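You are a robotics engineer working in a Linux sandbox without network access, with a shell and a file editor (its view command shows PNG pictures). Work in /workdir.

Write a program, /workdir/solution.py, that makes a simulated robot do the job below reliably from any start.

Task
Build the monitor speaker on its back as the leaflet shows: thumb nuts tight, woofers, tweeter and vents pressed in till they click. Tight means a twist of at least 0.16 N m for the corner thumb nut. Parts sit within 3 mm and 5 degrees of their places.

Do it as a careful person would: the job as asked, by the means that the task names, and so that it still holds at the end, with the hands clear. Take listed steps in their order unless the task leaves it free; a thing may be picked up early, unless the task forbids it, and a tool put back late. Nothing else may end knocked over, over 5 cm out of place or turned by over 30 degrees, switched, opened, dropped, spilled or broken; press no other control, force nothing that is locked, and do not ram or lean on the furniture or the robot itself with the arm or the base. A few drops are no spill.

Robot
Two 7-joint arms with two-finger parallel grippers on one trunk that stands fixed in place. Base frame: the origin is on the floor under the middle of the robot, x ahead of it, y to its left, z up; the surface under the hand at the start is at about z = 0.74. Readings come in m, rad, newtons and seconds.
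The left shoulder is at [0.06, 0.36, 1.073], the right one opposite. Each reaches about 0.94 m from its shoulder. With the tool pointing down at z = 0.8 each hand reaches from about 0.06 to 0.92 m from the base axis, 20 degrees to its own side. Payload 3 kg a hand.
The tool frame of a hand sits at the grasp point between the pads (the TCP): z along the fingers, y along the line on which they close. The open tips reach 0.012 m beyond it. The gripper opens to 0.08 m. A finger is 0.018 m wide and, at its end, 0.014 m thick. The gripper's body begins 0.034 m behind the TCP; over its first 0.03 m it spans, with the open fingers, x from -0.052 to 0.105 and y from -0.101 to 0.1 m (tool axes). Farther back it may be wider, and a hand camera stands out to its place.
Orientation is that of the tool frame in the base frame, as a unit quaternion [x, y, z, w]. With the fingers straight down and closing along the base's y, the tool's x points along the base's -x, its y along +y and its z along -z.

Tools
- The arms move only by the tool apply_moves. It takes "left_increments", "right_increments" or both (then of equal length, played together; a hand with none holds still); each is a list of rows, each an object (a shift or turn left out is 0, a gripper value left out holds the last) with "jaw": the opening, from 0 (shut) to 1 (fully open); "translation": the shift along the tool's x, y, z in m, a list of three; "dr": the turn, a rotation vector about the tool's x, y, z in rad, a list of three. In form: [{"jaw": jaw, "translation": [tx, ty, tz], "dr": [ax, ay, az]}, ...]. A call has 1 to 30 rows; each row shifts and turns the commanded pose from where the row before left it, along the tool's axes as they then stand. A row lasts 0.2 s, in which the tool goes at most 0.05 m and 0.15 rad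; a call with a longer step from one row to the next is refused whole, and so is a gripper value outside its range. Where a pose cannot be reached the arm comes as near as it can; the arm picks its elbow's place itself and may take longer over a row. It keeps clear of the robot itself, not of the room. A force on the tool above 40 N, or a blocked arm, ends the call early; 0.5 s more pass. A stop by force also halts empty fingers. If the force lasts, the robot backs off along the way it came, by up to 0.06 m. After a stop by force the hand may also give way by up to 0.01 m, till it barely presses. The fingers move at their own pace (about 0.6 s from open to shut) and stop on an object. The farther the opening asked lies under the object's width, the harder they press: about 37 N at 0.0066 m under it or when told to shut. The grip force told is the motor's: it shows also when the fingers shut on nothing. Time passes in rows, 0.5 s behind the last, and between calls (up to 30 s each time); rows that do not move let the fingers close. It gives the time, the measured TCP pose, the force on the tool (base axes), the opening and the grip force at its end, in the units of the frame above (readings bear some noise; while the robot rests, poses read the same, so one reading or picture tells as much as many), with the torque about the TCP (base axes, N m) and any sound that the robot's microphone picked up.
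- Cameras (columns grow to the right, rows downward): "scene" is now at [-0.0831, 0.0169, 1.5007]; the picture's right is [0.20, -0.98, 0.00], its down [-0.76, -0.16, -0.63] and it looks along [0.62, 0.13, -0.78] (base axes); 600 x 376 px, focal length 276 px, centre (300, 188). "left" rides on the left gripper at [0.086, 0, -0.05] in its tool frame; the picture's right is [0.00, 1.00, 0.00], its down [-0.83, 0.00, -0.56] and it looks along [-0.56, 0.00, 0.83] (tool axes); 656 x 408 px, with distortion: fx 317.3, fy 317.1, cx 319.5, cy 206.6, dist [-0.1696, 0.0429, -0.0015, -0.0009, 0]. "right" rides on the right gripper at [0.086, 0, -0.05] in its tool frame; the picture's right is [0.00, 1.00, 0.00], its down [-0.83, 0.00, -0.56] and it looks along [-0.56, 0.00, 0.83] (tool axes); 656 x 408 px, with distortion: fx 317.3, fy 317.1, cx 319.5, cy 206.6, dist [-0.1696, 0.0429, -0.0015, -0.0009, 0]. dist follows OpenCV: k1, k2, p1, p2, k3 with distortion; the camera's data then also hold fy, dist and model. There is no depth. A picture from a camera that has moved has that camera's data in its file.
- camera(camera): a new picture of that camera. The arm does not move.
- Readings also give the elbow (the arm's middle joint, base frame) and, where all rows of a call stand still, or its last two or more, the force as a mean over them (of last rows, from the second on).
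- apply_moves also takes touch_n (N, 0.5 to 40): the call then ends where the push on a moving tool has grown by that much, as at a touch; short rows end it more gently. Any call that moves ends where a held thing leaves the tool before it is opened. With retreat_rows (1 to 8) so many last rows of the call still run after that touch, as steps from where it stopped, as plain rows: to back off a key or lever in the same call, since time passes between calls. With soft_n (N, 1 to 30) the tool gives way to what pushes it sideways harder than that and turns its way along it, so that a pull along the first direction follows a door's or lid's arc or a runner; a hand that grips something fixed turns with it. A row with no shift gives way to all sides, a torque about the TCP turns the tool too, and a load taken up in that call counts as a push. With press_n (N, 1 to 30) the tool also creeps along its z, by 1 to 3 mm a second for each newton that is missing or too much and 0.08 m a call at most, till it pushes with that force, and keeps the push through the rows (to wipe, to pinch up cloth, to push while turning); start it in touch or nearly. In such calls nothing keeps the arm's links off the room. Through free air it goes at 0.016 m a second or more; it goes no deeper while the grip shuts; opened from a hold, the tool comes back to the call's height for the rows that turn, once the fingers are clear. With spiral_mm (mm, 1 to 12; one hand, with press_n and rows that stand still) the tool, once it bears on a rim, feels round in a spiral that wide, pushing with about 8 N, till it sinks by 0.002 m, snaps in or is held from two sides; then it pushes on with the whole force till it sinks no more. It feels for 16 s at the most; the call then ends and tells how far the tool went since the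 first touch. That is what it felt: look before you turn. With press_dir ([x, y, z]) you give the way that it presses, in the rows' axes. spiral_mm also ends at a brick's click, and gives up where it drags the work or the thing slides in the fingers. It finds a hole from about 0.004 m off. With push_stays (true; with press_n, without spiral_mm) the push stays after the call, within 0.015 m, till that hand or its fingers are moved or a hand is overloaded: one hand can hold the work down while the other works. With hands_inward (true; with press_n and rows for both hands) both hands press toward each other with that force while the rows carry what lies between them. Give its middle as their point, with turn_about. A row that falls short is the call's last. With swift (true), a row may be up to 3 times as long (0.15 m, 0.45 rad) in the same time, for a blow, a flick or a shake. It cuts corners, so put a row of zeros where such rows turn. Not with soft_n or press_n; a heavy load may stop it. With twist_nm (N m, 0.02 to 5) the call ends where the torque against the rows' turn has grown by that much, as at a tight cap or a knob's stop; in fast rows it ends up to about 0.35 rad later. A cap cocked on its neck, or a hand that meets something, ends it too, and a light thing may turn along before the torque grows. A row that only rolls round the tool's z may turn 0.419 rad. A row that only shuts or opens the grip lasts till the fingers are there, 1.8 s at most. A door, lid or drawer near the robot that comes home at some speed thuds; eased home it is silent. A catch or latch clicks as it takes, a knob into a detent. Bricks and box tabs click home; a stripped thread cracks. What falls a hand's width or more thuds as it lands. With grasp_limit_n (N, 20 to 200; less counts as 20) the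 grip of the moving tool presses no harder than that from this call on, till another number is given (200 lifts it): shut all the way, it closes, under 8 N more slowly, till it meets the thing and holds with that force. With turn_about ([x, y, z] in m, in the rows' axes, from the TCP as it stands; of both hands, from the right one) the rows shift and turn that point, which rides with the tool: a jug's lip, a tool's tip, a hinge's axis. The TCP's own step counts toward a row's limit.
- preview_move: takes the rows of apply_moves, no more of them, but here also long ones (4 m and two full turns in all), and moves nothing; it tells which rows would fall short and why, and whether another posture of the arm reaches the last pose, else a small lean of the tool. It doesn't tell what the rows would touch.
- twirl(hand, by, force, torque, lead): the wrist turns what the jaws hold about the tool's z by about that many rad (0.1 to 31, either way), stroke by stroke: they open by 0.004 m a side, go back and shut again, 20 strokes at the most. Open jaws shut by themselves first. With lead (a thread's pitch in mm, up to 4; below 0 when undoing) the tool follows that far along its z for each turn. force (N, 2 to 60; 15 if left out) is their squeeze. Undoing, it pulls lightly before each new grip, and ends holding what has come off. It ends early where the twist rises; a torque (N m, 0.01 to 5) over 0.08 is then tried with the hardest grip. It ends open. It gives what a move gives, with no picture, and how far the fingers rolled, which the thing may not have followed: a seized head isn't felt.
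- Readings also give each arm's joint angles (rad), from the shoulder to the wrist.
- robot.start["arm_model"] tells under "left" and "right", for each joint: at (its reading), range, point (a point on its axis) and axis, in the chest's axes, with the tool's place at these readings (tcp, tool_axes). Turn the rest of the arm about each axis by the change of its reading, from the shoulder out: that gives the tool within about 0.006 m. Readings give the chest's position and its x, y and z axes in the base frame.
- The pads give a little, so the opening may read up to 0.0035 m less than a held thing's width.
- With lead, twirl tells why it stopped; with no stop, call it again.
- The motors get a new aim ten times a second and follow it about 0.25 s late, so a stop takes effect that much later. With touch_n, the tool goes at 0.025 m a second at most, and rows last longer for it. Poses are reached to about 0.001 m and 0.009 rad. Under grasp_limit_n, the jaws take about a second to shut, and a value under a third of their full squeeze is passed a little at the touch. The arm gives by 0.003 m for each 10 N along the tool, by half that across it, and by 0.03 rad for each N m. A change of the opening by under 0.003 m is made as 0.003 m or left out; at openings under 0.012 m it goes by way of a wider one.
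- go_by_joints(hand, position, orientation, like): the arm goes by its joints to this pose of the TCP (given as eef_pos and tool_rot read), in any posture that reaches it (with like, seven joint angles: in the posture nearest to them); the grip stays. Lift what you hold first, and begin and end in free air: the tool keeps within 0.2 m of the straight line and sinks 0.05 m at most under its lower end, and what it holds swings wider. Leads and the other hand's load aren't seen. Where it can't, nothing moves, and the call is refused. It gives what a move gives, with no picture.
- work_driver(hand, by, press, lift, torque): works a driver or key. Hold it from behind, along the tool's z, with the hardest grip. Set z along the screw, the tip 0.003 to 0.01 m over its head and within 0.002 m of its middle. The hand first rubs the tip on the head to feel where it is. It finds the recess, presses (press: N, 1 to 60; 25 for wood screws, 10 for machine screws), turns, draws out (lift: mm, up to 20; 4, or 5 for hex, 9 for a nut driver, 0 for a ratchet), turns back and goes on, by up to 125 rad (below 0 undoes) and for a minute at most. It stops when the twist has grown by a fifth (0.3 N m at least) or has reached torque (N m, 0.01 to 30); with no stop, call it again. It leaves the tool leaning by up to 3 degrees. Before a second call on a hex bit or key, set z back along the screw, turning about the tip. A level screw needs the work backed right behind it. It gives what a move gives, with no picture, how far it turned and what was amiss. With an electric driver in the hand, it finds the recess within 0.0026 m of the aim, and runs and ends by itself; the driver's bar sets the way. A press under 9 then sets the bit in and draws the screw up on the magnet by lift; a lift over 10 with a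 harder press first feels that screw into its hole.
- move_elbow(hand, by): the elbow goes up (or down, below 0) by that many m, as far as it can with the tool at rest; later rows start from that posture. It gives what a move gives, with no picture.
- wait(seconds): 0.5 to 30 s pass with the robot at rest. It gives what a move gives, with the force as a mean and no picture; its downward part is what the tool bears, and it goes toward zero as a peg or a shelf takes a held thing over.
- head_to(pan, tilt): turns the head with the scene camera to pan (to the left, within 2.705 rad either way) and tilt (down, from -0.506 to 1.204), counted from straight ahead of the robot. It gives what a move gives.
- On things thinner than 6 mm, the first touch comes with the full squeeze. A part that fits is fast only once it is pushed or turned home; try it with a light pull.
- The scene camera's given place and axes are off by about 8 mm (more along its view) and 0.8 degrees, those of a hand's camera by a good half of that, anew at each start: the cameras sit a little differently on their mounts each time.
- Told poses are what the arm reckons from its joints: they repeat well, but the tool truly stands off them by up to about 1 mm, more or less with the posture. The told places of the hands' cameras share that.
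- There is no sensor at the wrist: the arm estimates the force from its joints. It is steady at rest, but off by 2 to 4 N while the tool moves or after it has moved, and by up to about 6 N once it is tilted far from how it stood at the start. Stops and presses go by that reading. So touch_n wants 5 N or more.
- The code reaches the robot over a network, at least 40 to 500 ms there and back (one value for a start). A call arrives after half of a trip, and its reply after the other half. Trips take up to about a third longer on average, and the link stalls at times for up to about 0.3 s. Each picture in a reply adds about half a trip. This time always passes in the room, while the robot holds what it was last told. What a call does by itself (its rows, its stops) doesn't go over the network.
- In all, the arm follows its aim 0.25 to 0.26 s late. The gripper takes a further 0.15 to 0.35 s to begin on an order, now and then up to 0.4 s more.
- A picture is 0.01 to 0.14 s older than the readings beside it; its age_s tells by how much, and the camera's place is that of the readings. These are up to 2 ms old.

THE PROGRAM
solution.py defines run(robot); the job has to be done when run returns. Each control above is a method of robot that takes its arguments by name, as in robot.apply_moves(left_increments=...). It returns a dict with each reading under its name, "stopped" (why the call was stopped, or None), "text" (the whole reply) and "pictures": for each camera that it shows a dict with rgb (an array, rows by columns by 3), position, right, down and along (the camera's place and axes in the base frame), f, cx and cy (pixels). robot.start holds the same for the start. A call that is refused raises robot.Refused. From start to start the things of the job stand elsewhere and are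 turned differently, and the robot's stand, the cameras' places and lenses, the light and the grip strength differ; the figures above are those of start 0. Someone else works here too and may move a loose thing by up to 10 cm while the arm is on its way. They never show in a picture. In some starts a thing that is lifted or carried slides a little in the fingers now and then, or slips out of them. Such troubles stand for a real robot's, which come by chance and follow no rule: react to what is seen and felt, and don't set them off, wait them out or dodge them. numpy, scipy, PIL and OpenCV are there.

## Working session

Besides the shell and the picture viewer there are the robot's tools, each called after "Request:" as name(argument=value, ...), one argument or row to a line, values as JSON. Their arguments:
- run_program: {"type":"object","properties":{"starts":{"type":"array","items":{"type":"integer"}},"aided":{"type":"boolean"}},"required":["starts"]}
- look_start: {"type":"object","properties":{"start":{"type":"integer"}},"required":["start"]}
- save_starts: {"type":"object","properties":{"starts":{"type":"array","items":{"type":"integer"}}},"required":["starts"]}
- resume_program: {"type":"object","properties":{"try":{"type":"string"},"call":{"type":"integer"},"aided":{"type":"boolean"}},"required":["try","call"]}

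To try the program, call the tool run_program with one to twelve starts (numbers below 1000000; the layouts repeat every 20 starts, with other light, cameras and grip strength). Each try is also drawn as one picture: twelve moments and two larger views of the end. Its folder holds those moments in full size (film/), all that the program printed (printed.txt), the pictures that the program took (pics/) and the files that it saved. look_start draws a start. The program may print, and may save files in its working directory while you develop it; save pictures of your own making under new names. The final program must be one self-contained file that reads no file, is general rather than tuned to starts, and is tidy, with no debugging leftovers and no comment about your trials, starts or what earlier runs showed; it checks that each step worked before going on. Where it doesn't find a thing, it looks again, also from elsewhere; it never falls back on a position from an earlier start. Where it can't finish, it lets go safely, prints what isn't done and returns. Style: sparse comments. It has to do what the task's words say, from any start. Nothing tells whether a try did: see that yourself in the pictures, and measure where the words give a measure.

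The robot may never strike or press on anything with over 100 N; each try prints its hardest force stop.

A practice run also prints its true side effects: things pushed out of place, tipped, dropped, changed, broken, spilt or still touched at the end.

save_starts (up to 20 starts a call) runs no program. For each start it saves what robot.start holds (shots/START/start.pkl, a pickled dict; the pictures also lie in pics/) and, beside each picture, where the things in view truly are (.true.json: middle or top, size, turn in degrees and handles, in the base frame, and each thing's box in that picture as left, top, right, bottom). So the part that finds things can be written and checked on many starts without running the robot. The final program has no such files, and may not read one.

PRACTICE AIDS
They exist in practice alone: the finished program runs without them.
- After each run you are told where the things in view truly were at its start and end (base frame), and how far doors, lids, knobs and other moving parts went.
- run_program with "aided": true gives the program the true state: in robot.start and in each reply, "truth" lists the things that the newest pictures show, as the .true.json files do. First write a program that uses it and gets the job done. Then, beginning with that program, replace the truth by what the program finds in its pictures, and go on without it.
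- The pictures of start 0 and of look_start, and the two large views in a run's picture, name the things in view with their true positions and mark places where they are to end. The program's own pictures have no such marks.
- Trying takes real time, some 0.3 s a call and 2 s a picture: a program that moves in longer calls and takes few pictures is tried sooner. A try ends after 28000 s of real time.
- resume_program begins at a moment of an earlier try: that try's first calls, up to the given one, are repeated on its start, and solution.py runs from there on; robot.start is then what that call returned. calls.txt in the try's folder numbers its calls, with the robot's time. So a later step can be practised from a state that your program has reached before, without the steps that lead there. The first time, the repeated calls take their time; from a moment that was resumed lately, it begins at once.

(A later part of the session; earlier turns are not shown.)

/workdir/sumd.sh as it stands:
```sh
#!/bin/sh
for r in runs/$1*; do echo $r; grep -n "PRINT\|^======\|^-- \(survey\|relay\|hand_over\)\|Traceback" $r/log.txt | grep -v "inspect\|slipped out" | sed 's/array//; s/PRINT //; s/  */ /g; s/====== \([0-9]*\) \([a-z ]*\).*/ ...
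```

Request:
run_program(
  starts=[140,141,142,143,144,145,146,147,155,156,158,159],
)

```text
start 140: the program ran to its end; ended at 1550 s after 717 calls; force stops 0; side effects: none; picture: runs/042_start140/film.png
truly, at the start (base frame, m): speaker frame middle [0.597, 0.145, 0.792], turned -88.0 degrees; crossover board middle [0.411, -0.139, 0.75], turned -90.0 degrees; damping pad middle [0.418, 0.45, 0.755], turned -132.0 degrees; damping pad middle [0.455, 0.349, 0.755], turned -44.0 degrees; long side board middle [0.612, 0.385, 0.783], turned -90.0 degrees; long side board middle [0.657, 0.385, 0.783], turned -90.0 degrees; short side board middle [0.567, 0.443, 0.783], turned -90.0 degrees; short side board middle [0.567, 0.327, 0.783], turned -90.0 degrees; front baffle middle [0.457, 0.13, 0.758], turned -90.0 degrees; corner thumb nut middle [0.552, -0.276, 0.747], turned 38.0 degrees; corner thumb nut middle [0.451, -0.292, 0.747], turned 34.0 degrees; corner thumb nut middle [0.367, 0.045, 0.747], turned 25.0 degrees; corner thumb nut middle [0.43, -0.037, 0.747], turned -29.0 degrees; tweeter middle [0.738, 0.262, 0.752], turned 12.0 degrees; bass vent middle [0.6, -0.017, 0.751], turned -67.0 degrees; bass vent middle [0.622, -0.183, 0.751], turned 139.0 degrees
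truly, at the end (base frame, m): speaker frame middle [0.599, 0.14, 0.792], turned -87.0 degrees; long side board middle [0.55, 0.139, 0.789], turned -87.0 degrees; short side board middle [0.594, 0.243, 0.789], turned 3.0 degrees; short side board middle [0.604, 0.037, 0.789], turned 2.0 degrees; front baffle middle [0.6, 0.14, 0.828], turned -87.0 degrees; corner thumb nut middle [0.555, 0.034, 0.84], turned 44.0 degrees; corner thumb nut middle [0.652, 0.038, 0.84], turned 33.0 degrees; corner thumb nut middle [0.545, 0.242, 0.84], turned 86.0 degrees; corner thumb nut middle [0.643, 0.246, 0.84], turned -84.0 degrees; tweeter middle [0.6, 0.14, 0.829], turned 70.0 degrees; bass vent middle [0.564, 0.138, 0.822], turned -15.0 degrees; bass vent middle [0.636, 0.141, 0.822], turned -11.0 degrees; woofer middle [0.603, 0.078, 0.822], turned -155.0 degrees; woofer middle [0.597, 0.202, 0.822], turned 90.0 degrees; top panel middle [0.42, -0.69, 0.758], turned -90.0 degrees; panel rest middle [0.42, -0.69, 0.747], turned -90.0 degrees
the speaker is built

start 141: the program ran to its end; ended at 1418 s after 659 calls; force stops 0; side effects: none; picture: runs/042_start141/film.png
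truly, at the start (base frame, m): speaker frame middle [0.623, 0.115, 0.792], turned -92.0 degrees; crossover board middle [0.49, -0.041, 0.75], turned -168.0 degrees; damping pad middle [0.409, 0.465, 0.755], turned -172.0 degrees; damping pad middle [0.414, 0.367, 0.755], turned -94.0 degrees; long side board middle [0.568, 0.387, 0.783], turned -66.0 degrees; long side board middle [0.609, 0.406, 0.783], turned -66.0 degrees; short side board middle [0.503, 0.423, 0.783], turned -66.0 degrees; short side board middle [0.55, 0.316, 0.783], turned -66.0 degrees; front baffle middle [0.457, 0.13, 0.758], turned -90.0 degrees; corner thumb nut middle [0.412, -0.183, 0.747], turned -137.0 degrees; corner thumb nut middle [0.45, -0.295, 0.747], turned -77.0 degrees; corner thumb nut middle [0.384, -0.118, 0.747], turned -84.0 degrees; corner thumb nut middle [0.452, -0.114, 0.747], turned 20.0 degrees; tweeter middle [0.736, -0.181, 0.752], turned 55.0 degrees; bass vent middle [0.663, -0.229, 0.751], turned -112.0 degrees; bass vent middle [0.567, -0.237, 0.751], turned -135.0 degrees
truly, at the end (base frame, m): speaker frame middle [0.623, 0.116, 0.792], turned -94.0 degrees; long side board middle [0.574, 0.12, 0.789], turned -94.0 degrees; short side board middle [0.629, 0.22, 0.789], turned -4.0 degrees; short side board middle [0.617, 0.013, 0.789], turned -3.0 degrees; front baffle middle [0.623, 0.116, 0.828], turned -94.0 degrees; corner thumb nut middle [0.678, 0.217, 0.84], turned -151.0 degrees; corner thumb nut middle [0.567, 0.016, 0.84], turned -75.0 degrees; corner thumb nut middle [0.665, 0.01, 0.84], turned -56.0 degrees; corner thumb nut middle [0.58, 0.223, 0.84], turned -13.0 degrees; tweeter middle [0.623, 0.116, 0.829], turned 80.0 degrees;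 bass vent middle [0.658, 0.113, 0.822], turned -10.0 degrees; bass vent middle [0.587, 0.118, 0.822], turned -16.0 degrees; woofer middle [0.627, 0.178, 0.822], turned 178.0 degrees; woofer middle [0.618, 0.054, 0.822], turned -152.0 degrees; top panel middle [0.42, -0.69, 0.758], turned -90.0 degrees; panel rest middle [0.42, -0.69, 0.747], turned -90.0 degrees
the speaker is built

start 142: the program ran to its end; ended at 1675 s after 707 calls; force stops 0; side effects: none; picture: runs/042_start142/film.png
truly, at the start (base frame, m): speaker frame middle [0.499, 0.034, 0.792], turned -87.0 degrees; crossover board middle [0.315, -0.159, 0.75], turned -129.0 degrees; damping pad middle [0.599, 0.217, 0.755], turned -27.0 degrees; damping pad middle [0.342, 0.288, 0.755], turned 168.0 degrees; long side board middle [0.466, 0.303, 0.783], turned -88.0 degrees; long side board middle [0.511, 0.304, 0.783], turned -88.0 degrees; short side board middle [0.42, 0.36, 0.783], turned -88.0 degrees; short side board middle [0.423, 0.244, 0.783], turned -88.0 degrees; front baffle middle [0.344, 0.029, 0.758], turned -94.0 degrees; corner thumb nut middle [0.631, -0.189, 0.747], turned -1.0 degrees; corner thumb nut middle [0.358, -0.286, 0.747], turned -24.0 degrees; corner thumb nut middle [0.659, -0.239, 0.747], turned 93.0 degrees; corner thumb nut middle [0.54, -0.383, 0.747], turned -94.0 degrees; tweeter middle [0.482, -0.166, 0.752], turned -150.0 degrees; bass vent middle [0.412, -0.149, 0.751], turned 145.0 degrees; bass vent middle [0.481, -0.367, 0.751], turned -114.0 degrees
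truly, at the end (base frame, m): speaker frame middle [0.5, 0.035, 0.792], turned -89.0 degrees; long side board middle [0.451, 0.035, 0.789], turned -89.0 degrees; short side board middle [0.502, -0.068, 0.789], turned -179.0 degrees; front baffle middle [0.5, 0.036, 0.828], turned -89.0 degrees; corner thumb nut middle [0.551, -0.068, 0.84], turned -81.0 degrees; corner thumb nut middle [0.547, 0.14, 0.84], turned -13.0 degrees; corner thumb nut middle [0.453, -0.069, 0.84], turned 96.0 degrees; corner thumb nut middle [0.449, 0.139, 0.84], turned -52.0 degrees; tweeter middle [0.5, 0.036, 0.829], turned -166.0 degrees; bass vent middle [0.464, 0.035, 0.822], turned -167.0 degrees; bass vent middle [0.536, 0.037, 0.822], turned 12.0 degrees; woofer middle [0.499, 0.098, 0.822], turned 169.0 degrees; woofer middle [0.501, -0.026, 0.822], turned 55.0 degrees; white piano key middle [0.373, -0.615, 0.752], turned -88.0 degrees; black piano key middle [0.393, -0.563, 0.752], turned -90.0 degrees; black piano key middle [0.393, -0.511, 0.752], turned -91.0 degrees
damping pad: it does not sit right
the speaker is built

start 143: the program ran to its end; ended at 1684 s after 747 calls; force stops 0; side effects: none; picture: runs/042_start143/film.png
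truly, at the start (base frame, m): speaker frame middle [0.634, -0.001, 0.792], turned -4.0 degrees; crossover board middle [0.412, -0.199, 0.75], turned 103.0 degrees; damping pad middle [0.454, 0.179, 0.755], turned -23.0 degrees; damping pad middle [0.62, 0.136, 0.755], turned 25.0 degrees; long side board middle [0.638, 0.3, 0.783], turned -83.0 degrees; long side board middle [0.683, 0.306, 0.783], turned -83.0 degrees; short side board middle [0.586, 0.352, 0.783], turned -83.0 degrees; short side board middle [0.601, 0.237, 0.783], turned -83.0 degrees; front baffle middle [0.434, -0.014, 0.758], turned -89.0 degrees; corner thumb nut middle [0.431, -0.29, 0.747], turned 92.0 degrees; corner thumb nut middle [0.333, -0.009, 0.747], turned -166.0 degrees; corner thumb nut middle [0.65, -0.342, 0.747], turned -86.0 degrees; corner thumb nut middle [0.333, -0.22, 0.747], turned -8.0 degrees; tweeter middle [0.348, -0.296, 0.752], turned -135.0 degrees; bass vent middle [0.322, -0.114, 0.751], turned 168.0 degrees; bass vent middle [0.707, -0.165, 0.751], turned 179.0 degrees
truly, at the end (base frame, m): speaker frame middle [0.637, 0.002, 0.792], turned -5.0 degrees; long side board middle [0.64, 0.051, 0.789], turned -4.0 degrees; long side board middle [0.633, -0.047, 0.789], turned -5.0 degrees; short side board middle [0.74, -0.006, 0.789], turned -95.0 degrees; short side board middle [0.533, 0.01, 0.789], turned -95.0 degrees; front baffle middle [0.638, 0.002, 0.828], turned -5.0 degrees; corner thumb nut middle [0.529, -0.038, 0.84], turned -162.0 degrees; corner thumb nut middle [0.537, 0.059, 0.84], turned 97.0 degrees; corner thumb nut middle [0.736, -0.055, 0.84], turned -119.0 degrees; corner thumb nut middle [0.744, 0.043, 0.84], turned -46.0 degrees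; tweeter middle [0.638, 0.002, 0.829], turned -91.0 degrees; bass vent middle [0.635, -0.034, 0.822], turned 101.0 degrees; bass vent middle [0.641, 0.038, 0.822], turned -109.0 degrees; woofer middle [0.699, -0.003, 0.822], turned 96.0 degrees; woofer middle [0.576, 0.007, 0.822], turned 50.0 degrees; white piano key middle [0.423, -0.615, 0.752], turned -88.0 degrees
the speaker is built

start 144: the program ran to its end; ended at 1463 s after 688 calls; force stops 0; side effects: none; picture: runs/042_start144/film.png
truly, at the start (base frame, m): speaker frame middle [0.628, 0.034, 0.792], turned 173.0 degrees; crossover board middle [0.444, -0.211, 0.75], turned -2.0 degrees; damping pad middle [0.698, 0.254, 0.755], turned -166.0 degrees; damping pad middle [0.386, 0.202, 0.755], turned -65.0 degrees; long side board middle [0.565, 0.3, 0.783], turned -94.0 degrees; long side board middle [0.61, 0.297, 0.783], turned -94.0 degrees; short side board middle [0.523, 0.36, 0.783], turned -94.0 degrees; short side board middle [0.516, 0.245, 0.783], turned -94.0 degrees; front baffle middle [0.393, 0.009, 0.758], turned -84.0 degrees; corner thumb nut middle [0.643, -0.368, 0.747], turned 44.0 degrees; corner thumb nut middle [0.732, -0.307, 0.747], turned -84.0 degrees; corner thumb nut middle [0.352, -0.346, 0.747], turned -133.0 degrees; corner thumb nut middle [0.432, -0.353, 0.747], turned 158.0 degrees; tweeter middle [0.369, -0.274, 0.752], turned -126.0 degrees; bass vent middle [0.327, -0.192, 0.751], turned -156.0 degrees; bass vent middle [0.504, -0.089, 0.751], turned -58.0 degrees
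truly, at the end (base frame, m): speaker frame middle [0.626, 0.032, 0.792], turned 173.0 degrees; long side board middle [0.62, -0.017, 0.789], turned -7.0 degrees; long side board middle [0.633, 0.08, 0.789], turned -7.0 degrees; short side board middle [0.729, 0.019, 0.789], turned -97.0 degrees; short side board middle [0.524, 0.046, 0.789], turned -97.0 degrees; front baffle middle [0.626, 0.031, 0.828], turned -8.0 degrees; corner thumb nut middle [0.517, -0.003, 0.84], turned 45.0 degrees; corner thumb nut middle [0.529, 0.094, 0.84], turned -82.0 degrees; corner thumb nut middle [0.736, 0.067, 0.84], turned -58.0 degrees; corner thumb nut middle [0.723, -0.03, 0.84], turned 147.0 degrees; tweeter middle [0.626, 0.031, 0.829], turned -103.0 degrees; bass vent middle [0.622, -0.004, 0.822], turned 69.0 degrees; bass vent middle [0.631, 0.067, 0.822], turned -113.0 degrees; woofer middle [0.565, 0.04, 0.822], turned 174.0 degrees; woofer middle [0.688, 0.023, 0.822], turned 91.0 degrees; white piano key middle [0.423, -0.615, 0.752], turned -88.0 degrees
the speaker is built

start 145: the program ran to its end; ended at 1609 s after 762 calls; force stops 0; side effects: none; picture: runs/042_start145/film.png
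truly, at the start (base frame, m): speaker frame middle [0.653, 0.181, 0.792], turned -87.0 degrees; crossover board middle [0.453, 0.001, 0.75], turned 23.0 degrees; damping pad middle [0.797, 0.342, 0.755], turned -120.0 degrees; damping pad middle [0.467, 0.389, 0.755], turned -38.0 degrees; long side board middle [0.653, 0.43, 0.783], turned -81.0 degrees; long side board middle [0.697, 0.437, 0.783], turned -81.0 degrees; short side board middle [0.599, 0.48, 0.783], turned -81.0 degrees; short side board middle [0.617, 0.365, 0.783], turned -81.0 degrees; front baffle middle [0.507, 0.18, 0.758], turned -90.0 degrees; corner thumb nut middle [0.567, 0.007, 0.747], turned 179.0 degrees; corner thumb nut middle [0.769, 0.022, 0.747], turned 67.0 degrees; corner thumb nut middle [0.746, -0.049, 0.747], turned 56.0 degrees; corner thumb nut middle [0.44, -0.111, 0.747], turned 21.0 degrees; tweeter middle [0.774, 0.221, 0.752], turned 33.0 degrees; bass vent middle [0.48, -0.192, 0.751], turned -84.0 degrees; bass vent middle [0.546, -0.105, 0.751], turned 116.0 degrees
truly, at the end (base frame, m): speaker frame middle [0.657, 0.177, 0.792], turned -90.0 degrees; long side board middle [0.608, 0.177, 0.789], turned -90.0 degrees; short side board middle [0.657, 0.281, 0.789], turned 0.0 degrees; short side board middle [0.658, 0.073, 0.789], turned 0.0 degrees; front baffle middle [0.657, 0.176, 0.828], turned -89.0 degrees; corner thumb nut middle [0.607, 0.28, 0.84], turned 140.0 degrees; corner thumb nut middle [0.707, 0.073, 0.84], turned -27.0 degrees; corner thumb nut middle [0.609, 0.072, 0.84], turned -17.0 degrees; corner thumb nut middle [0.705, 0.281, 0.84], turned 48.0 degrees; tweeter middle [0.657, 0.176, 0.829], turned 154.0 degrees; bass vent middle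 [0.693, 0.176, 0.822], turned 15.0 degrees; bass vent middle [0.621, 0.176, 0.822], turned 13.0 degrees; woofer middle [0.658, 0.114, 0.822], turned -3.0 degrees; woofer middle [0.657, 0.238, 0.822], turned -10.0 degrees; top panel middle [0.47, -0.64, 0.758], turned -90.0 degrees; panel rest middle [0.47, -0.64, 0.747], turned -90.0 degrees
the speaker is built

start 146: the program ran to its end; ended at 1522 s after 696 calls; force stops 1, the hardest at 40 N; side effects: none; picture: runs/042_start146/film.png
truly, at the start (base frame, m): speaker frame middle [0.556, 0.059, 0.792], turned -90.0 degrees; crossover board middle [0.358, -0.164, 0.75], turned 95.0 degrees; damping pad middle [0.46, 0.377, 0.755], turned -57.0 degrees; damping pad middle [0.473, 0.27, 0.755], turned -41.0 degrees; long side board middle [0.61, 0.325, 0.783], turned -80.0 degrees; long side board middle [0.655, 0.333, 0.783], turned -80.0 degrees; short side board middle [0.555, 0.374, 0.783], turned -80.0 degrees; short side board middle [0.577, 0.26, 0.783], turned -80.0 degrees; front baffle middle [0.407, 0.08, 0.758], turned -90.0 degrees; corner thumb nut middle [0.645, -0.352, 0.747], turned 28.0 degrees; corner thumb nut middle [0.505, -0.127, 0.747], turned 14.0 degrees; corner thumb nut middle [0.588, -0.163, 0.747], turned -13.0 degrees; corner thumb nut middle [0.437, -0.368, 0.747], turned -107.0 degrees; tweeter middle [0.757, -0.129, 0.752], turned -128.0 degrees; bass vent middle [0.388, -0.075, 0.751], turned -15.0 degrees; bass vent middle [0.666, -0.188, 0.751], turned 119.0 degrees
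truly, at the end (base frame, m): speaker frame middle [0.559, 0.063, 0.792], turned -91.0 degrees; long side board middle [0.51, 0.065, 0.789], turned -91.0 degrees; short side board middle [0.561, 0.167, 0.789], turned -1.0 degrees; short side board middle [0.557, -0.041, 0.789], turned -1.0 degrees; front baffle middle [0.56, 0.064, 0.828], turned -91.0 degrees; corner thumb nut middle [0.606, -0.042, 0.84], turned 32.0 degrees; corner thumb nut middle [0.512, 0.168, 0.84], turned -27.0 degrees; corner thumb nut middle [0.61, 0.166, 0.84], turned -100.0 degrees; corner thumb nut middle [0.508, -0.04, 0.84], turned -100.0 degrees; tweeter middle [0.56, 0.064, 0.829], turned -125.0 degrees; bass vent middle [0.596, 0.063, 0.822], turned 13.0 degrees; bass vent middle [0.524, 0.064, 0.822], turned -1.0 degrees; woofer middle [0.559, 0.002, 0.822], turned -28.0 degrees; woofer middle [0.561, 0.126, 0.822], turned 179.0 degrees; white piano key middle [0.423, -0.565, 0.752], turned -88.0 degrees; top panel middle [0.37, -0.74, 0.758], turned -90.0 degrees
damping pad: it does not sit right
the speaker is built

start 147: the program ran to its end; ended at 1662 s after 724 calls; force stops 0; side effects: none; picture: runs/042_start147/film.png
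truly, at the start (base frame, m): speaker frame middle [0.677, -0.041, 0.792], turned 121.0 degrees; crossover board middle [0.459, -0.166, 0.75], turned -78.0 degrees; damping pad middle [0.384, 0.273, 0.755], turned -59.0 degrees; damping pad middle [0.522, 0.257, 0.755], turned 23.0 degrees; long side board middle [0.654, 0.221, 0.783], turned -84.0 degrees; long side board middle [0.699, 0.226, 0.783], turned -84.0 degrees; short side board middle [0.604, 0.275, 0.783], turned -84.0 degrees; short side board middle [0.615, 0.159, 0.783], turned -84.0 degrees; front baffle middle [0.462, 0.011, 0.758], turned -105.0 degrees; corner thumb nut middle [0.643, -0.224, 0.747], turned 167.0 degrees; corner thumb nut middle [0.511, -0.262, 0.747], turned 31.0 degrees; corner thumb nut middle [0.479, -0.324, 0.747], turned 6.0 degrees; corner thumb nut middle [0.685, -0.384, 0.747], turned 155.0 degrees; tweeter middle [0.585, -0.214, 0.752], turned 62.0 degrees; bass vent middle [0.517, -0.468, 0.751], turned 98.0 degrees; bass vent middle [0.392, -0.269, 0.751], turned -48.0 degrees
truly, at the end (base frame, m): speaker frame middle [0.678, -0.04, 0.792], turned 118.0 degrees; crossover board middle [0.679, -0.039, 0.764], turned -62.0 degrees; damping pad middle [0.708, -0.092, 0.769], turned -62.0 degrees; damping pad middle [0.65, 0.014, 0.769], turned -62.0 degrees; long side board middle [0.635, -0.062, 0.789], turned -62.0 degrees; short side board middle [0.629, 0.052, 0.789], turned -152.0 degrees; short side board middle [0.728, -0.131, 0.789], turned -152.0 degrees; front baffle middle [0.679, -0.04, 0.828], turned 118.0 degrees; corner thumb nut middle [0.586, 0.028, 0.84], turned -148.0 degrees; corner thumb nut middle [0.672, 0.075, 0.84], turned 116.0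 degrees; corner thumb nut middle [0.685, -0.155, 0.84], turned -46.0 degrees; corner thumb nut middle [0.771, -0.108, 0.84], turned 170.0 degrees; tweeter middle [0.679, -0.04, 0.829], turned 32.0 degrees; bass vent middle [0.647, -0.057, 0.822], turned -155.0 degrees; bass vent middle [0.71, -0.023, 0.822], turned -79.0 degrees; woofer middle [0.708, -0.095, 0.822], turned 89.0 degrees
bass vent: the bass vent slipped out of the fingers
the speaker is built

start 155: the program ran to its end; ended at 1649 s after 744 calls; force stops 0; side effects: none; picture: runs/042_start155/film.png
truly, at the start (base frame, m): speaker frame middle [0.61, 0.052, 0.792], turned -94.0 degrees; crossover board middle [0.741, -0.314, 0.75], turned 96.0 degrees; damping pad middle [0.427, 0.439, 0.755], turned -96.0 degrees; damping pad middle [0.484, 0.299, 0.755], turned 132.0 degrees; long side board middle [0.65, 0.347, 0.783], turned -80.0 degrees; long side board middle [0.694, 0.354, 0.783], turned -80.0 degrees; short side board middle [0.595, 0.396, 0.783], turned -80.0 degrees; short side board middle [0.615, 0.282, 0.783], turned -80.0 degrees; front baffle middle [0.456, 0.089, 0.758], turned -86.0 degrees; corner thumb nut middle [0.517, -0.305, 0.747], turned 91.0 degrees; corner thumb nut middle [0.397, -0.157, 0.747], turned -37.0 degrees; corner thumb nut middle [0.436, -0.34, 0.747], turned -55.0 degrees; corner thumb nut middle [0.446, -0.231, 0.747], turned -137.0 degrees; tweeter middle [0.403, -0.082, 0.752], turned 41.0 degrees; bass vent middle [0.615, -0.122, 0.751], turned 77.0 degrees; bass vent middle [0.637, -0.207, 0.751], turned -40.0 degrees
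truly, at the end (base frame, m): speaker frame middle [0.613, 0.045, 0.792], turned -94.0 degrees; long side board middle [0.662, 0.042, 0.789], turned -94.0 degrees; long side board middle [0.564, 0.048, 0.789], turned -94.0 degrees; short side board middle [0.62, 0.148, 0.789], turned -4.0 degrees; short side board middle [0.607, -0.059, 0.789], turned -4.0 degrees; front baffle middle [0.614, 0.044, 0.828], turned -94.0 degrees; corner thumb nut middle [0.557, -0.056, 0.84], turned 97.0 degrees; corner thumb nut middle [0.571, 0.152, 0.84], turned -53.0 degrees; corner thumb nut middle [0.655, -0.062, 0.84], turned -54.0 degrees; corner thumb nut middle [0.669, 0.145, 0.84], turned 170.0 degrees; tweeter middle [0.614, 0.044, 0.829], turned 66.0 degrees; bass vent middle [0.65, 0.042, 0.822], turned -19.0 degrees; bass vent middle [0.578, 0.046, 0.822], turned -17.0 degrees; woofer middle [0.618, 0.106, 0.822], turned 160.0 degrees; woofer middle [0.61, -0.018, 0.822], turned -128.0 degrees; top panel middle [0.42, -0.74, 0.758], turned -90.0 degrees
the speaker is built

start 156: the program ran to its end; ended at 1873 s after 909 calls; force stops 6, the hardest at 56 N; side effects: none; picture: runs/042_start156/film.png
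truly, at the start (base frame, m): speaker frame middle [0.56, -0.026, 0.792], turned -162.0 degrees; crossover board middle [0.459, -0.438, 0.75], turned -178.0 degrees; damping pad middle [0.348, 0.223, 0.755], turned -128.0 degrees; damping pad middle [0.666, 0.187, 0.755], turned 44.0 degrees; long side board middle [0.518, 0.254, 0.783], turned -86.0 degrees; long side board middle [0.563, 0.257, 0.783], turned -86.0 degrees; short side board middle [0.469, 0.309, 0.783], turned -86.0 degrees; short side board middle [0.478, 0.193, 0.783], turned -86.0 degrees; front baffle middle [0.337, -0.044, 0.758], turned -86.0 degrees; corner thumb nut middle [0.476, -0.168, 0.747], turned -66.0 degrees; corner thumb nut middle [0.319, -0.316, 0.747], turned -98.0 degrees; corner thumb nut middle [0.397, -0.282, 0.747], turned -64.0 degrees; corner thumb nut middle [0.468, -0.222, 0.747], turned 130.0 degrees; tweeter middle [0.35, -0.226, 0.752], turned 164.0 degrees; bass vent middle [0.564, -0.375, 0.751], turned -51.0 degrees; bass vent middle [0.534, -0.26, 0.751], turned -99.0 degrees
truly, at the end (base frame, m): speaker frame middle [0.331, 0.295, 0.792], turned -140.0 degrees; crossover board middle [0.331, 0.295, 0.764], turned -140.0 degrees; damping pad middle [0.277, 0.253, 0.78], turned -59.0 degrees; damping pad middle [0.386, 0.343, 0.772], turned 41.0 degrees; long side board middle [0.361, 0.258, 0.789], turned -140.0 degrees; long side board middle [0.3, 0.334, 0.789], turned -140.0 degrees; short side board middle [0.251, 0.229, 0.789], turned -50.0 degrees; short side board middle [0.41, 0.362, 0.789], turned -50.0 degrees; front baffle middle [0.331, 0.295, 0.828], turned 40.0 degrees; corner thumb nut middle [0.379, 0.4, 0.846], turned -136.0 degrees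; corner thumb nut middle [0.319, -0.316, 0.747], turned -98.0 degrees; corner thumb nut middle [0.397, -0.282, 0.747], turned -64.0 degrees; corner thumb nut middle [0.442, 0.324, 0.84], turned 148.0 degrees; tweeter middle [0.35, -0.226, 0.752], turned 164.0 degrees; bass vent middle [0.564, -0.375, 0.751], turned -51.0 degrees; bass vent middle [0.534, -0.26, 0.751], turned -99.0 degrees
damping pad: it does not sit right
thumb nut: the left arm did not get where it was sent
thumb nut: the left arm did not get where it was sent
thumb nut: the left arm did not get where it was sent
thumb nut: the left arm did not get where it was sent
thumb nut: the left arm did not get where it was sent
thumb nut: the thumb nut slipped out of the fingers
thumb nut: no thumb nut was found within reach
stopped: no thumb nut was found within reach
not done: a thumb nut is not fitted; a thumb nut is not fitted; a thumb nut is not fitted; a tweeter is not fitted; a bass vent is not fitted; a bass vent is not fitted; a woofer is not fitted; a woofer is not fitted

start 158: the program ran to its end; ended at 1933 s after 750 calls; force stops 0; side effects: none; picture: runs/042_start158/film.png
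truly, at the start (base frame, m): speaker frame middle [0.563, 0.19, 0.792], turned -89.0 degrees; crossover board middle [0.393, -0.17, 0.75], turned 164.0 degrees; damping pad middle [0.395, 0.482, 0.755], turned 158.0 degrees; damping pad middle [0.395, 0.351, 0.755], turned 27.0 degrees; long side board middle [0.608, 0.439, 0.783], turned -102.0 degrees; long side board middle [0.652, 0.43, 0.783], turned -102.0 degrees; short side board middle [0.576, 0.505, 0.783], turned -102.0 degrees; short side board middle [0.552, 0.391, 0.783], turned -102.0 degrees; front baffle middle [0.393, 0.166, 0.758], turned -74.0 degrees; corner thumb nut middle [0.574, -0.143, 0.747], turned -105.0 degrees; corner thumb nut middle [0.6, 0.035, 0.747], turned 141.0 degrees; corner thumb nut middle [0.664, -0.081, 0.747], turned -138.0 degrees; corner thumb nut middle [0.392, -0.011, 0.747], turned 156.0 degrees; tweeter middle [0.695, -0.175, 0.752], turned -168.0 degrees; bass vent middle [0.656, 0.128, 0.751], turned 89.0 degrees; bass vent middle [0.526, 0.027, 0.751], turned 33.0 degrees
truly, at the end (base frame, m): speaker frame middle [0.566, 0.191, 0.792], turned -88.0 degrees; long side board middle [0.517, 0.189, 0.789], turned -88.0 degrees; short side board middle [0.564, 0.295, 0.789], turned 2.0 degrees; front baffle middle [0.567, 0.192, 0.828], turned -89.0 degrees; corner thumb nut middle [0.52, 0.086, 0.84], turned -83.0 degrees; corner thumb nut middle [0.612, 0.297, 0.84], turned 50.0 degrees; corner thumb nut middle [0.618, 0.089, 0.84], turned 121.0 degrees; corner thumb nut middle [0.514, 0.294, 0.84], turned 119.0 degrees; tweeter middle [0.567, 0.192, 0.829], turned -143.0 degrees; bass vent middle [0.531, 0.191, 0.822], turned -5.0 degrees; bass vent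 middle [0.603, 0.193, 0.822], turned -13.0 degrees; woofer middle [0.568, 0.13, 0.822], turned 176.0 degrees; woofer middle [0.565, 0.254, 0.822], turned 122.0 degrees; top panel middle [0.37, -0.64, 0.758], turned -90.0 degrees; contact board middle [0.452, -0.64, 0.745], turned -90.0 degrees; white piano key middle [0.423, -0.465, 0.752], turned -88.0 degrees
the speaker is built

start 159: the program ran to its end; ended at 1880 s after 819 calls; force stops 0; side effects: none; picture: runs/042_start159/film.png
truly, at the start (base frame, m): speaker frame middle [0.608, 0.117, 0.792], turned -88.0 degrees; crossover board middle [0.745, 0.089, 0.75], turned 44.0 degrees; damping pad middle [0.484, 0.369, 0.755], turned 30.0 degrees; damping pad middle [0.391, 0.346, 0.755], turned 64.0 degrees; long side board middle [0.721, 0.403, 0.783], turned -93.0 degrees; long side board middle [0.766, 0.4, 0.783], turned -93.0 degrees; short side board middle [0.679, 0.463, 0.783], turned -93.0 degrees; short side board middle [0.673, 0.347, 0.783], turned -93.0 degrees; front baffle middle [0.445, 0.143, 0.758], turned -88.0 degrees; corner thumb nut middle [0.717, -0.174, 0.747], turned -1.0 degrees; corner thumb nut middle [0.638, -0.147, 0.747], turned -34.0 degrees; corner thumb nut middle [0.557, -0.062, 0.747], turned 20.0 degrees; tweeter middle [0.69, -0.044, 0.752], turned 3.0 degrees; bass vent middle [0.484, -0.296, 0.751], turned -48.0 degrees; bass vent middle [0.75, -0.049, 0.751], turned -30.0 degrees; woofer middle [0.401, -0.202, 0.759], turned 24.0 degrees
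truly, at the end (base frame, m): speaker frame middle [0.611, 0.115, 0.792], turned -88.0 degrees; long side board middle [0.562, 0.114, 0.789], turned -88.0 degrees; short side board middle [0.614, 0.011, 0.789], turned 2.0 degrees; short side board middle [0.608, 0.219, 0.789], turned 1.0 degrees; front baffle middle [0.611, 0.114, 0.828], turned -89.0 degrees; corner thumb nut middle [0.565, 0.009, 0.84], turned -8.0 degrees; corner thumb nut middle [0.663, 0.012, 0.84], turned -45.0 degrees; corner thumb nut middle [0.559, 0.217, 0.84], turned -148.0 degrees; corner thumb nut middle [0.657, 0.22, 0.84], turned -18.0 degrees; tweeter middle [0.611, 0.114, 0.829], turned -59.0 degrees; bass vent middle [0.647, 0.115, 0.822], turned -74.0 degrees; bass vent middle [0.575, 0.113, 0.822], turned -14.0 degrees; woofer middle [0.609, 0.176, 0.822], turned 68.0 degrees; woofer middle [0.612, 0.052, 0.822], turned 2.0 degrees; top panel middle [0.42, -0.69, 0.758], turned -90.0 degrees; panel rest middle [0.42, -0.69, 0.747], turned -90.0 degrees
tweeter: the tweeter slipped out of the fingers
bass vent: the bass vent slipped out of the fingers
the speaker is built
```

```bash
cd /workdir; ./sumd.sh 042_start156; ls runs/042_start156; wc runs/042_start156/log.txt
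```

```text
runs/042_start156
;@39 crossover board 
@63 damping pad ;damping pad: it does not sit right
@113 damping pad 
@138 long side board 
@167 long side board 
@194 short side board 
@225 short side board 
@271 front baffle 
@297 thumb nut 
@347 thumb nut ;survey;thumb nut: the left arm did not get where it was sent;thumb nut: the left arm did not get where it was sent;thumb nut: the left arm did not get where it was sent;thumb nut: the left arm did not get where it was sent;thumb nut: the left arm did not get where it was sent;survey;#432 v8 0.20 [503. 113. 752.] tilt 59 None;#449 v6 0.17 [614. 74. 756.] tilt 37 None;survey;#469 v8 0.18 [586. 77. 747.] tilt 21 None;#488 v6 0.23 [621. 84. 758.] tilt 73 None;#497 v6 0.27 [573. 86. 758.] tilt 105 None;survey;#517 v8 0.23 [500. 120. 754.] tilt 95 None;#530 v6 0.23 [498. 119. 756.] tilt 84 None;#538 v6 0.26 [522. 102. 761.] tilt 106 None;survey;#556 v8 0.18 [506. 106. 750.] tilt 111 None;#573 v6 0.21 [583. 88. 754.] tilt 79 None;survey;#594 v8 0.20 [501. 119. 754.] tilt 89 None;#609 v6 0.16 [637. 112. 755.] tilt 52 None;survey;#630 v8 0.24 [501. 107. 756.] tilt 76 None;#646 v6 0.20 [606. 75. 758.] tilt 80 None;survey;#665 v8 0.22 [502. 114. 758.] tilt 109 None;#682 v6 0.29 [502. 116. 756.] tilt 75 None;#691 v6 0.23 [498. 109. 750.] tilt 110 None;survey;#714 v8 0.20 [494. 116. 755.] tilt 51 None;#730 v6 0.23 [607. 78. 766.] tilt 93 None;#738 v6 0.19 [611. 78. 763.] tilt 90 None;survey;#757 v8 0.22 [499. 104. 750.] tilt 37 None;#773 v6 0.14 [618. 75. 759.] tilt 60 None;survey;#794 v8 0.27 [ 481. -560. 752.] tilt 35 None;#807 v6 0.10 [ 483. -561. 749.] tilt 32 None;survey;#826 v8 0.20 [504. 101. 752.] tilt 42 None;#841 v6 0.17 [629. 79. 750.] tilt 85 None;survey;#862 v8 0.17 [505. 111. 749.] tilt 94 None;#880 v6 0.28 [564.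 87. 753.] tilt 72 None;#890 v6 0.19 [501. 110. 755.] tilt 103 None;survey;#908 v8 0.31 [501. 114. 754.] tilt 64 None;thumb nut: no thumb nut was found within reach;stopped: no thumb nut was found within reach;NOT DONE;
calls.txt
dbg
film
film.png
hunts
log.txt
pics
printed.txt
solution.py
state
 1043 14244 77793 runs/042_start156/log.txt
```

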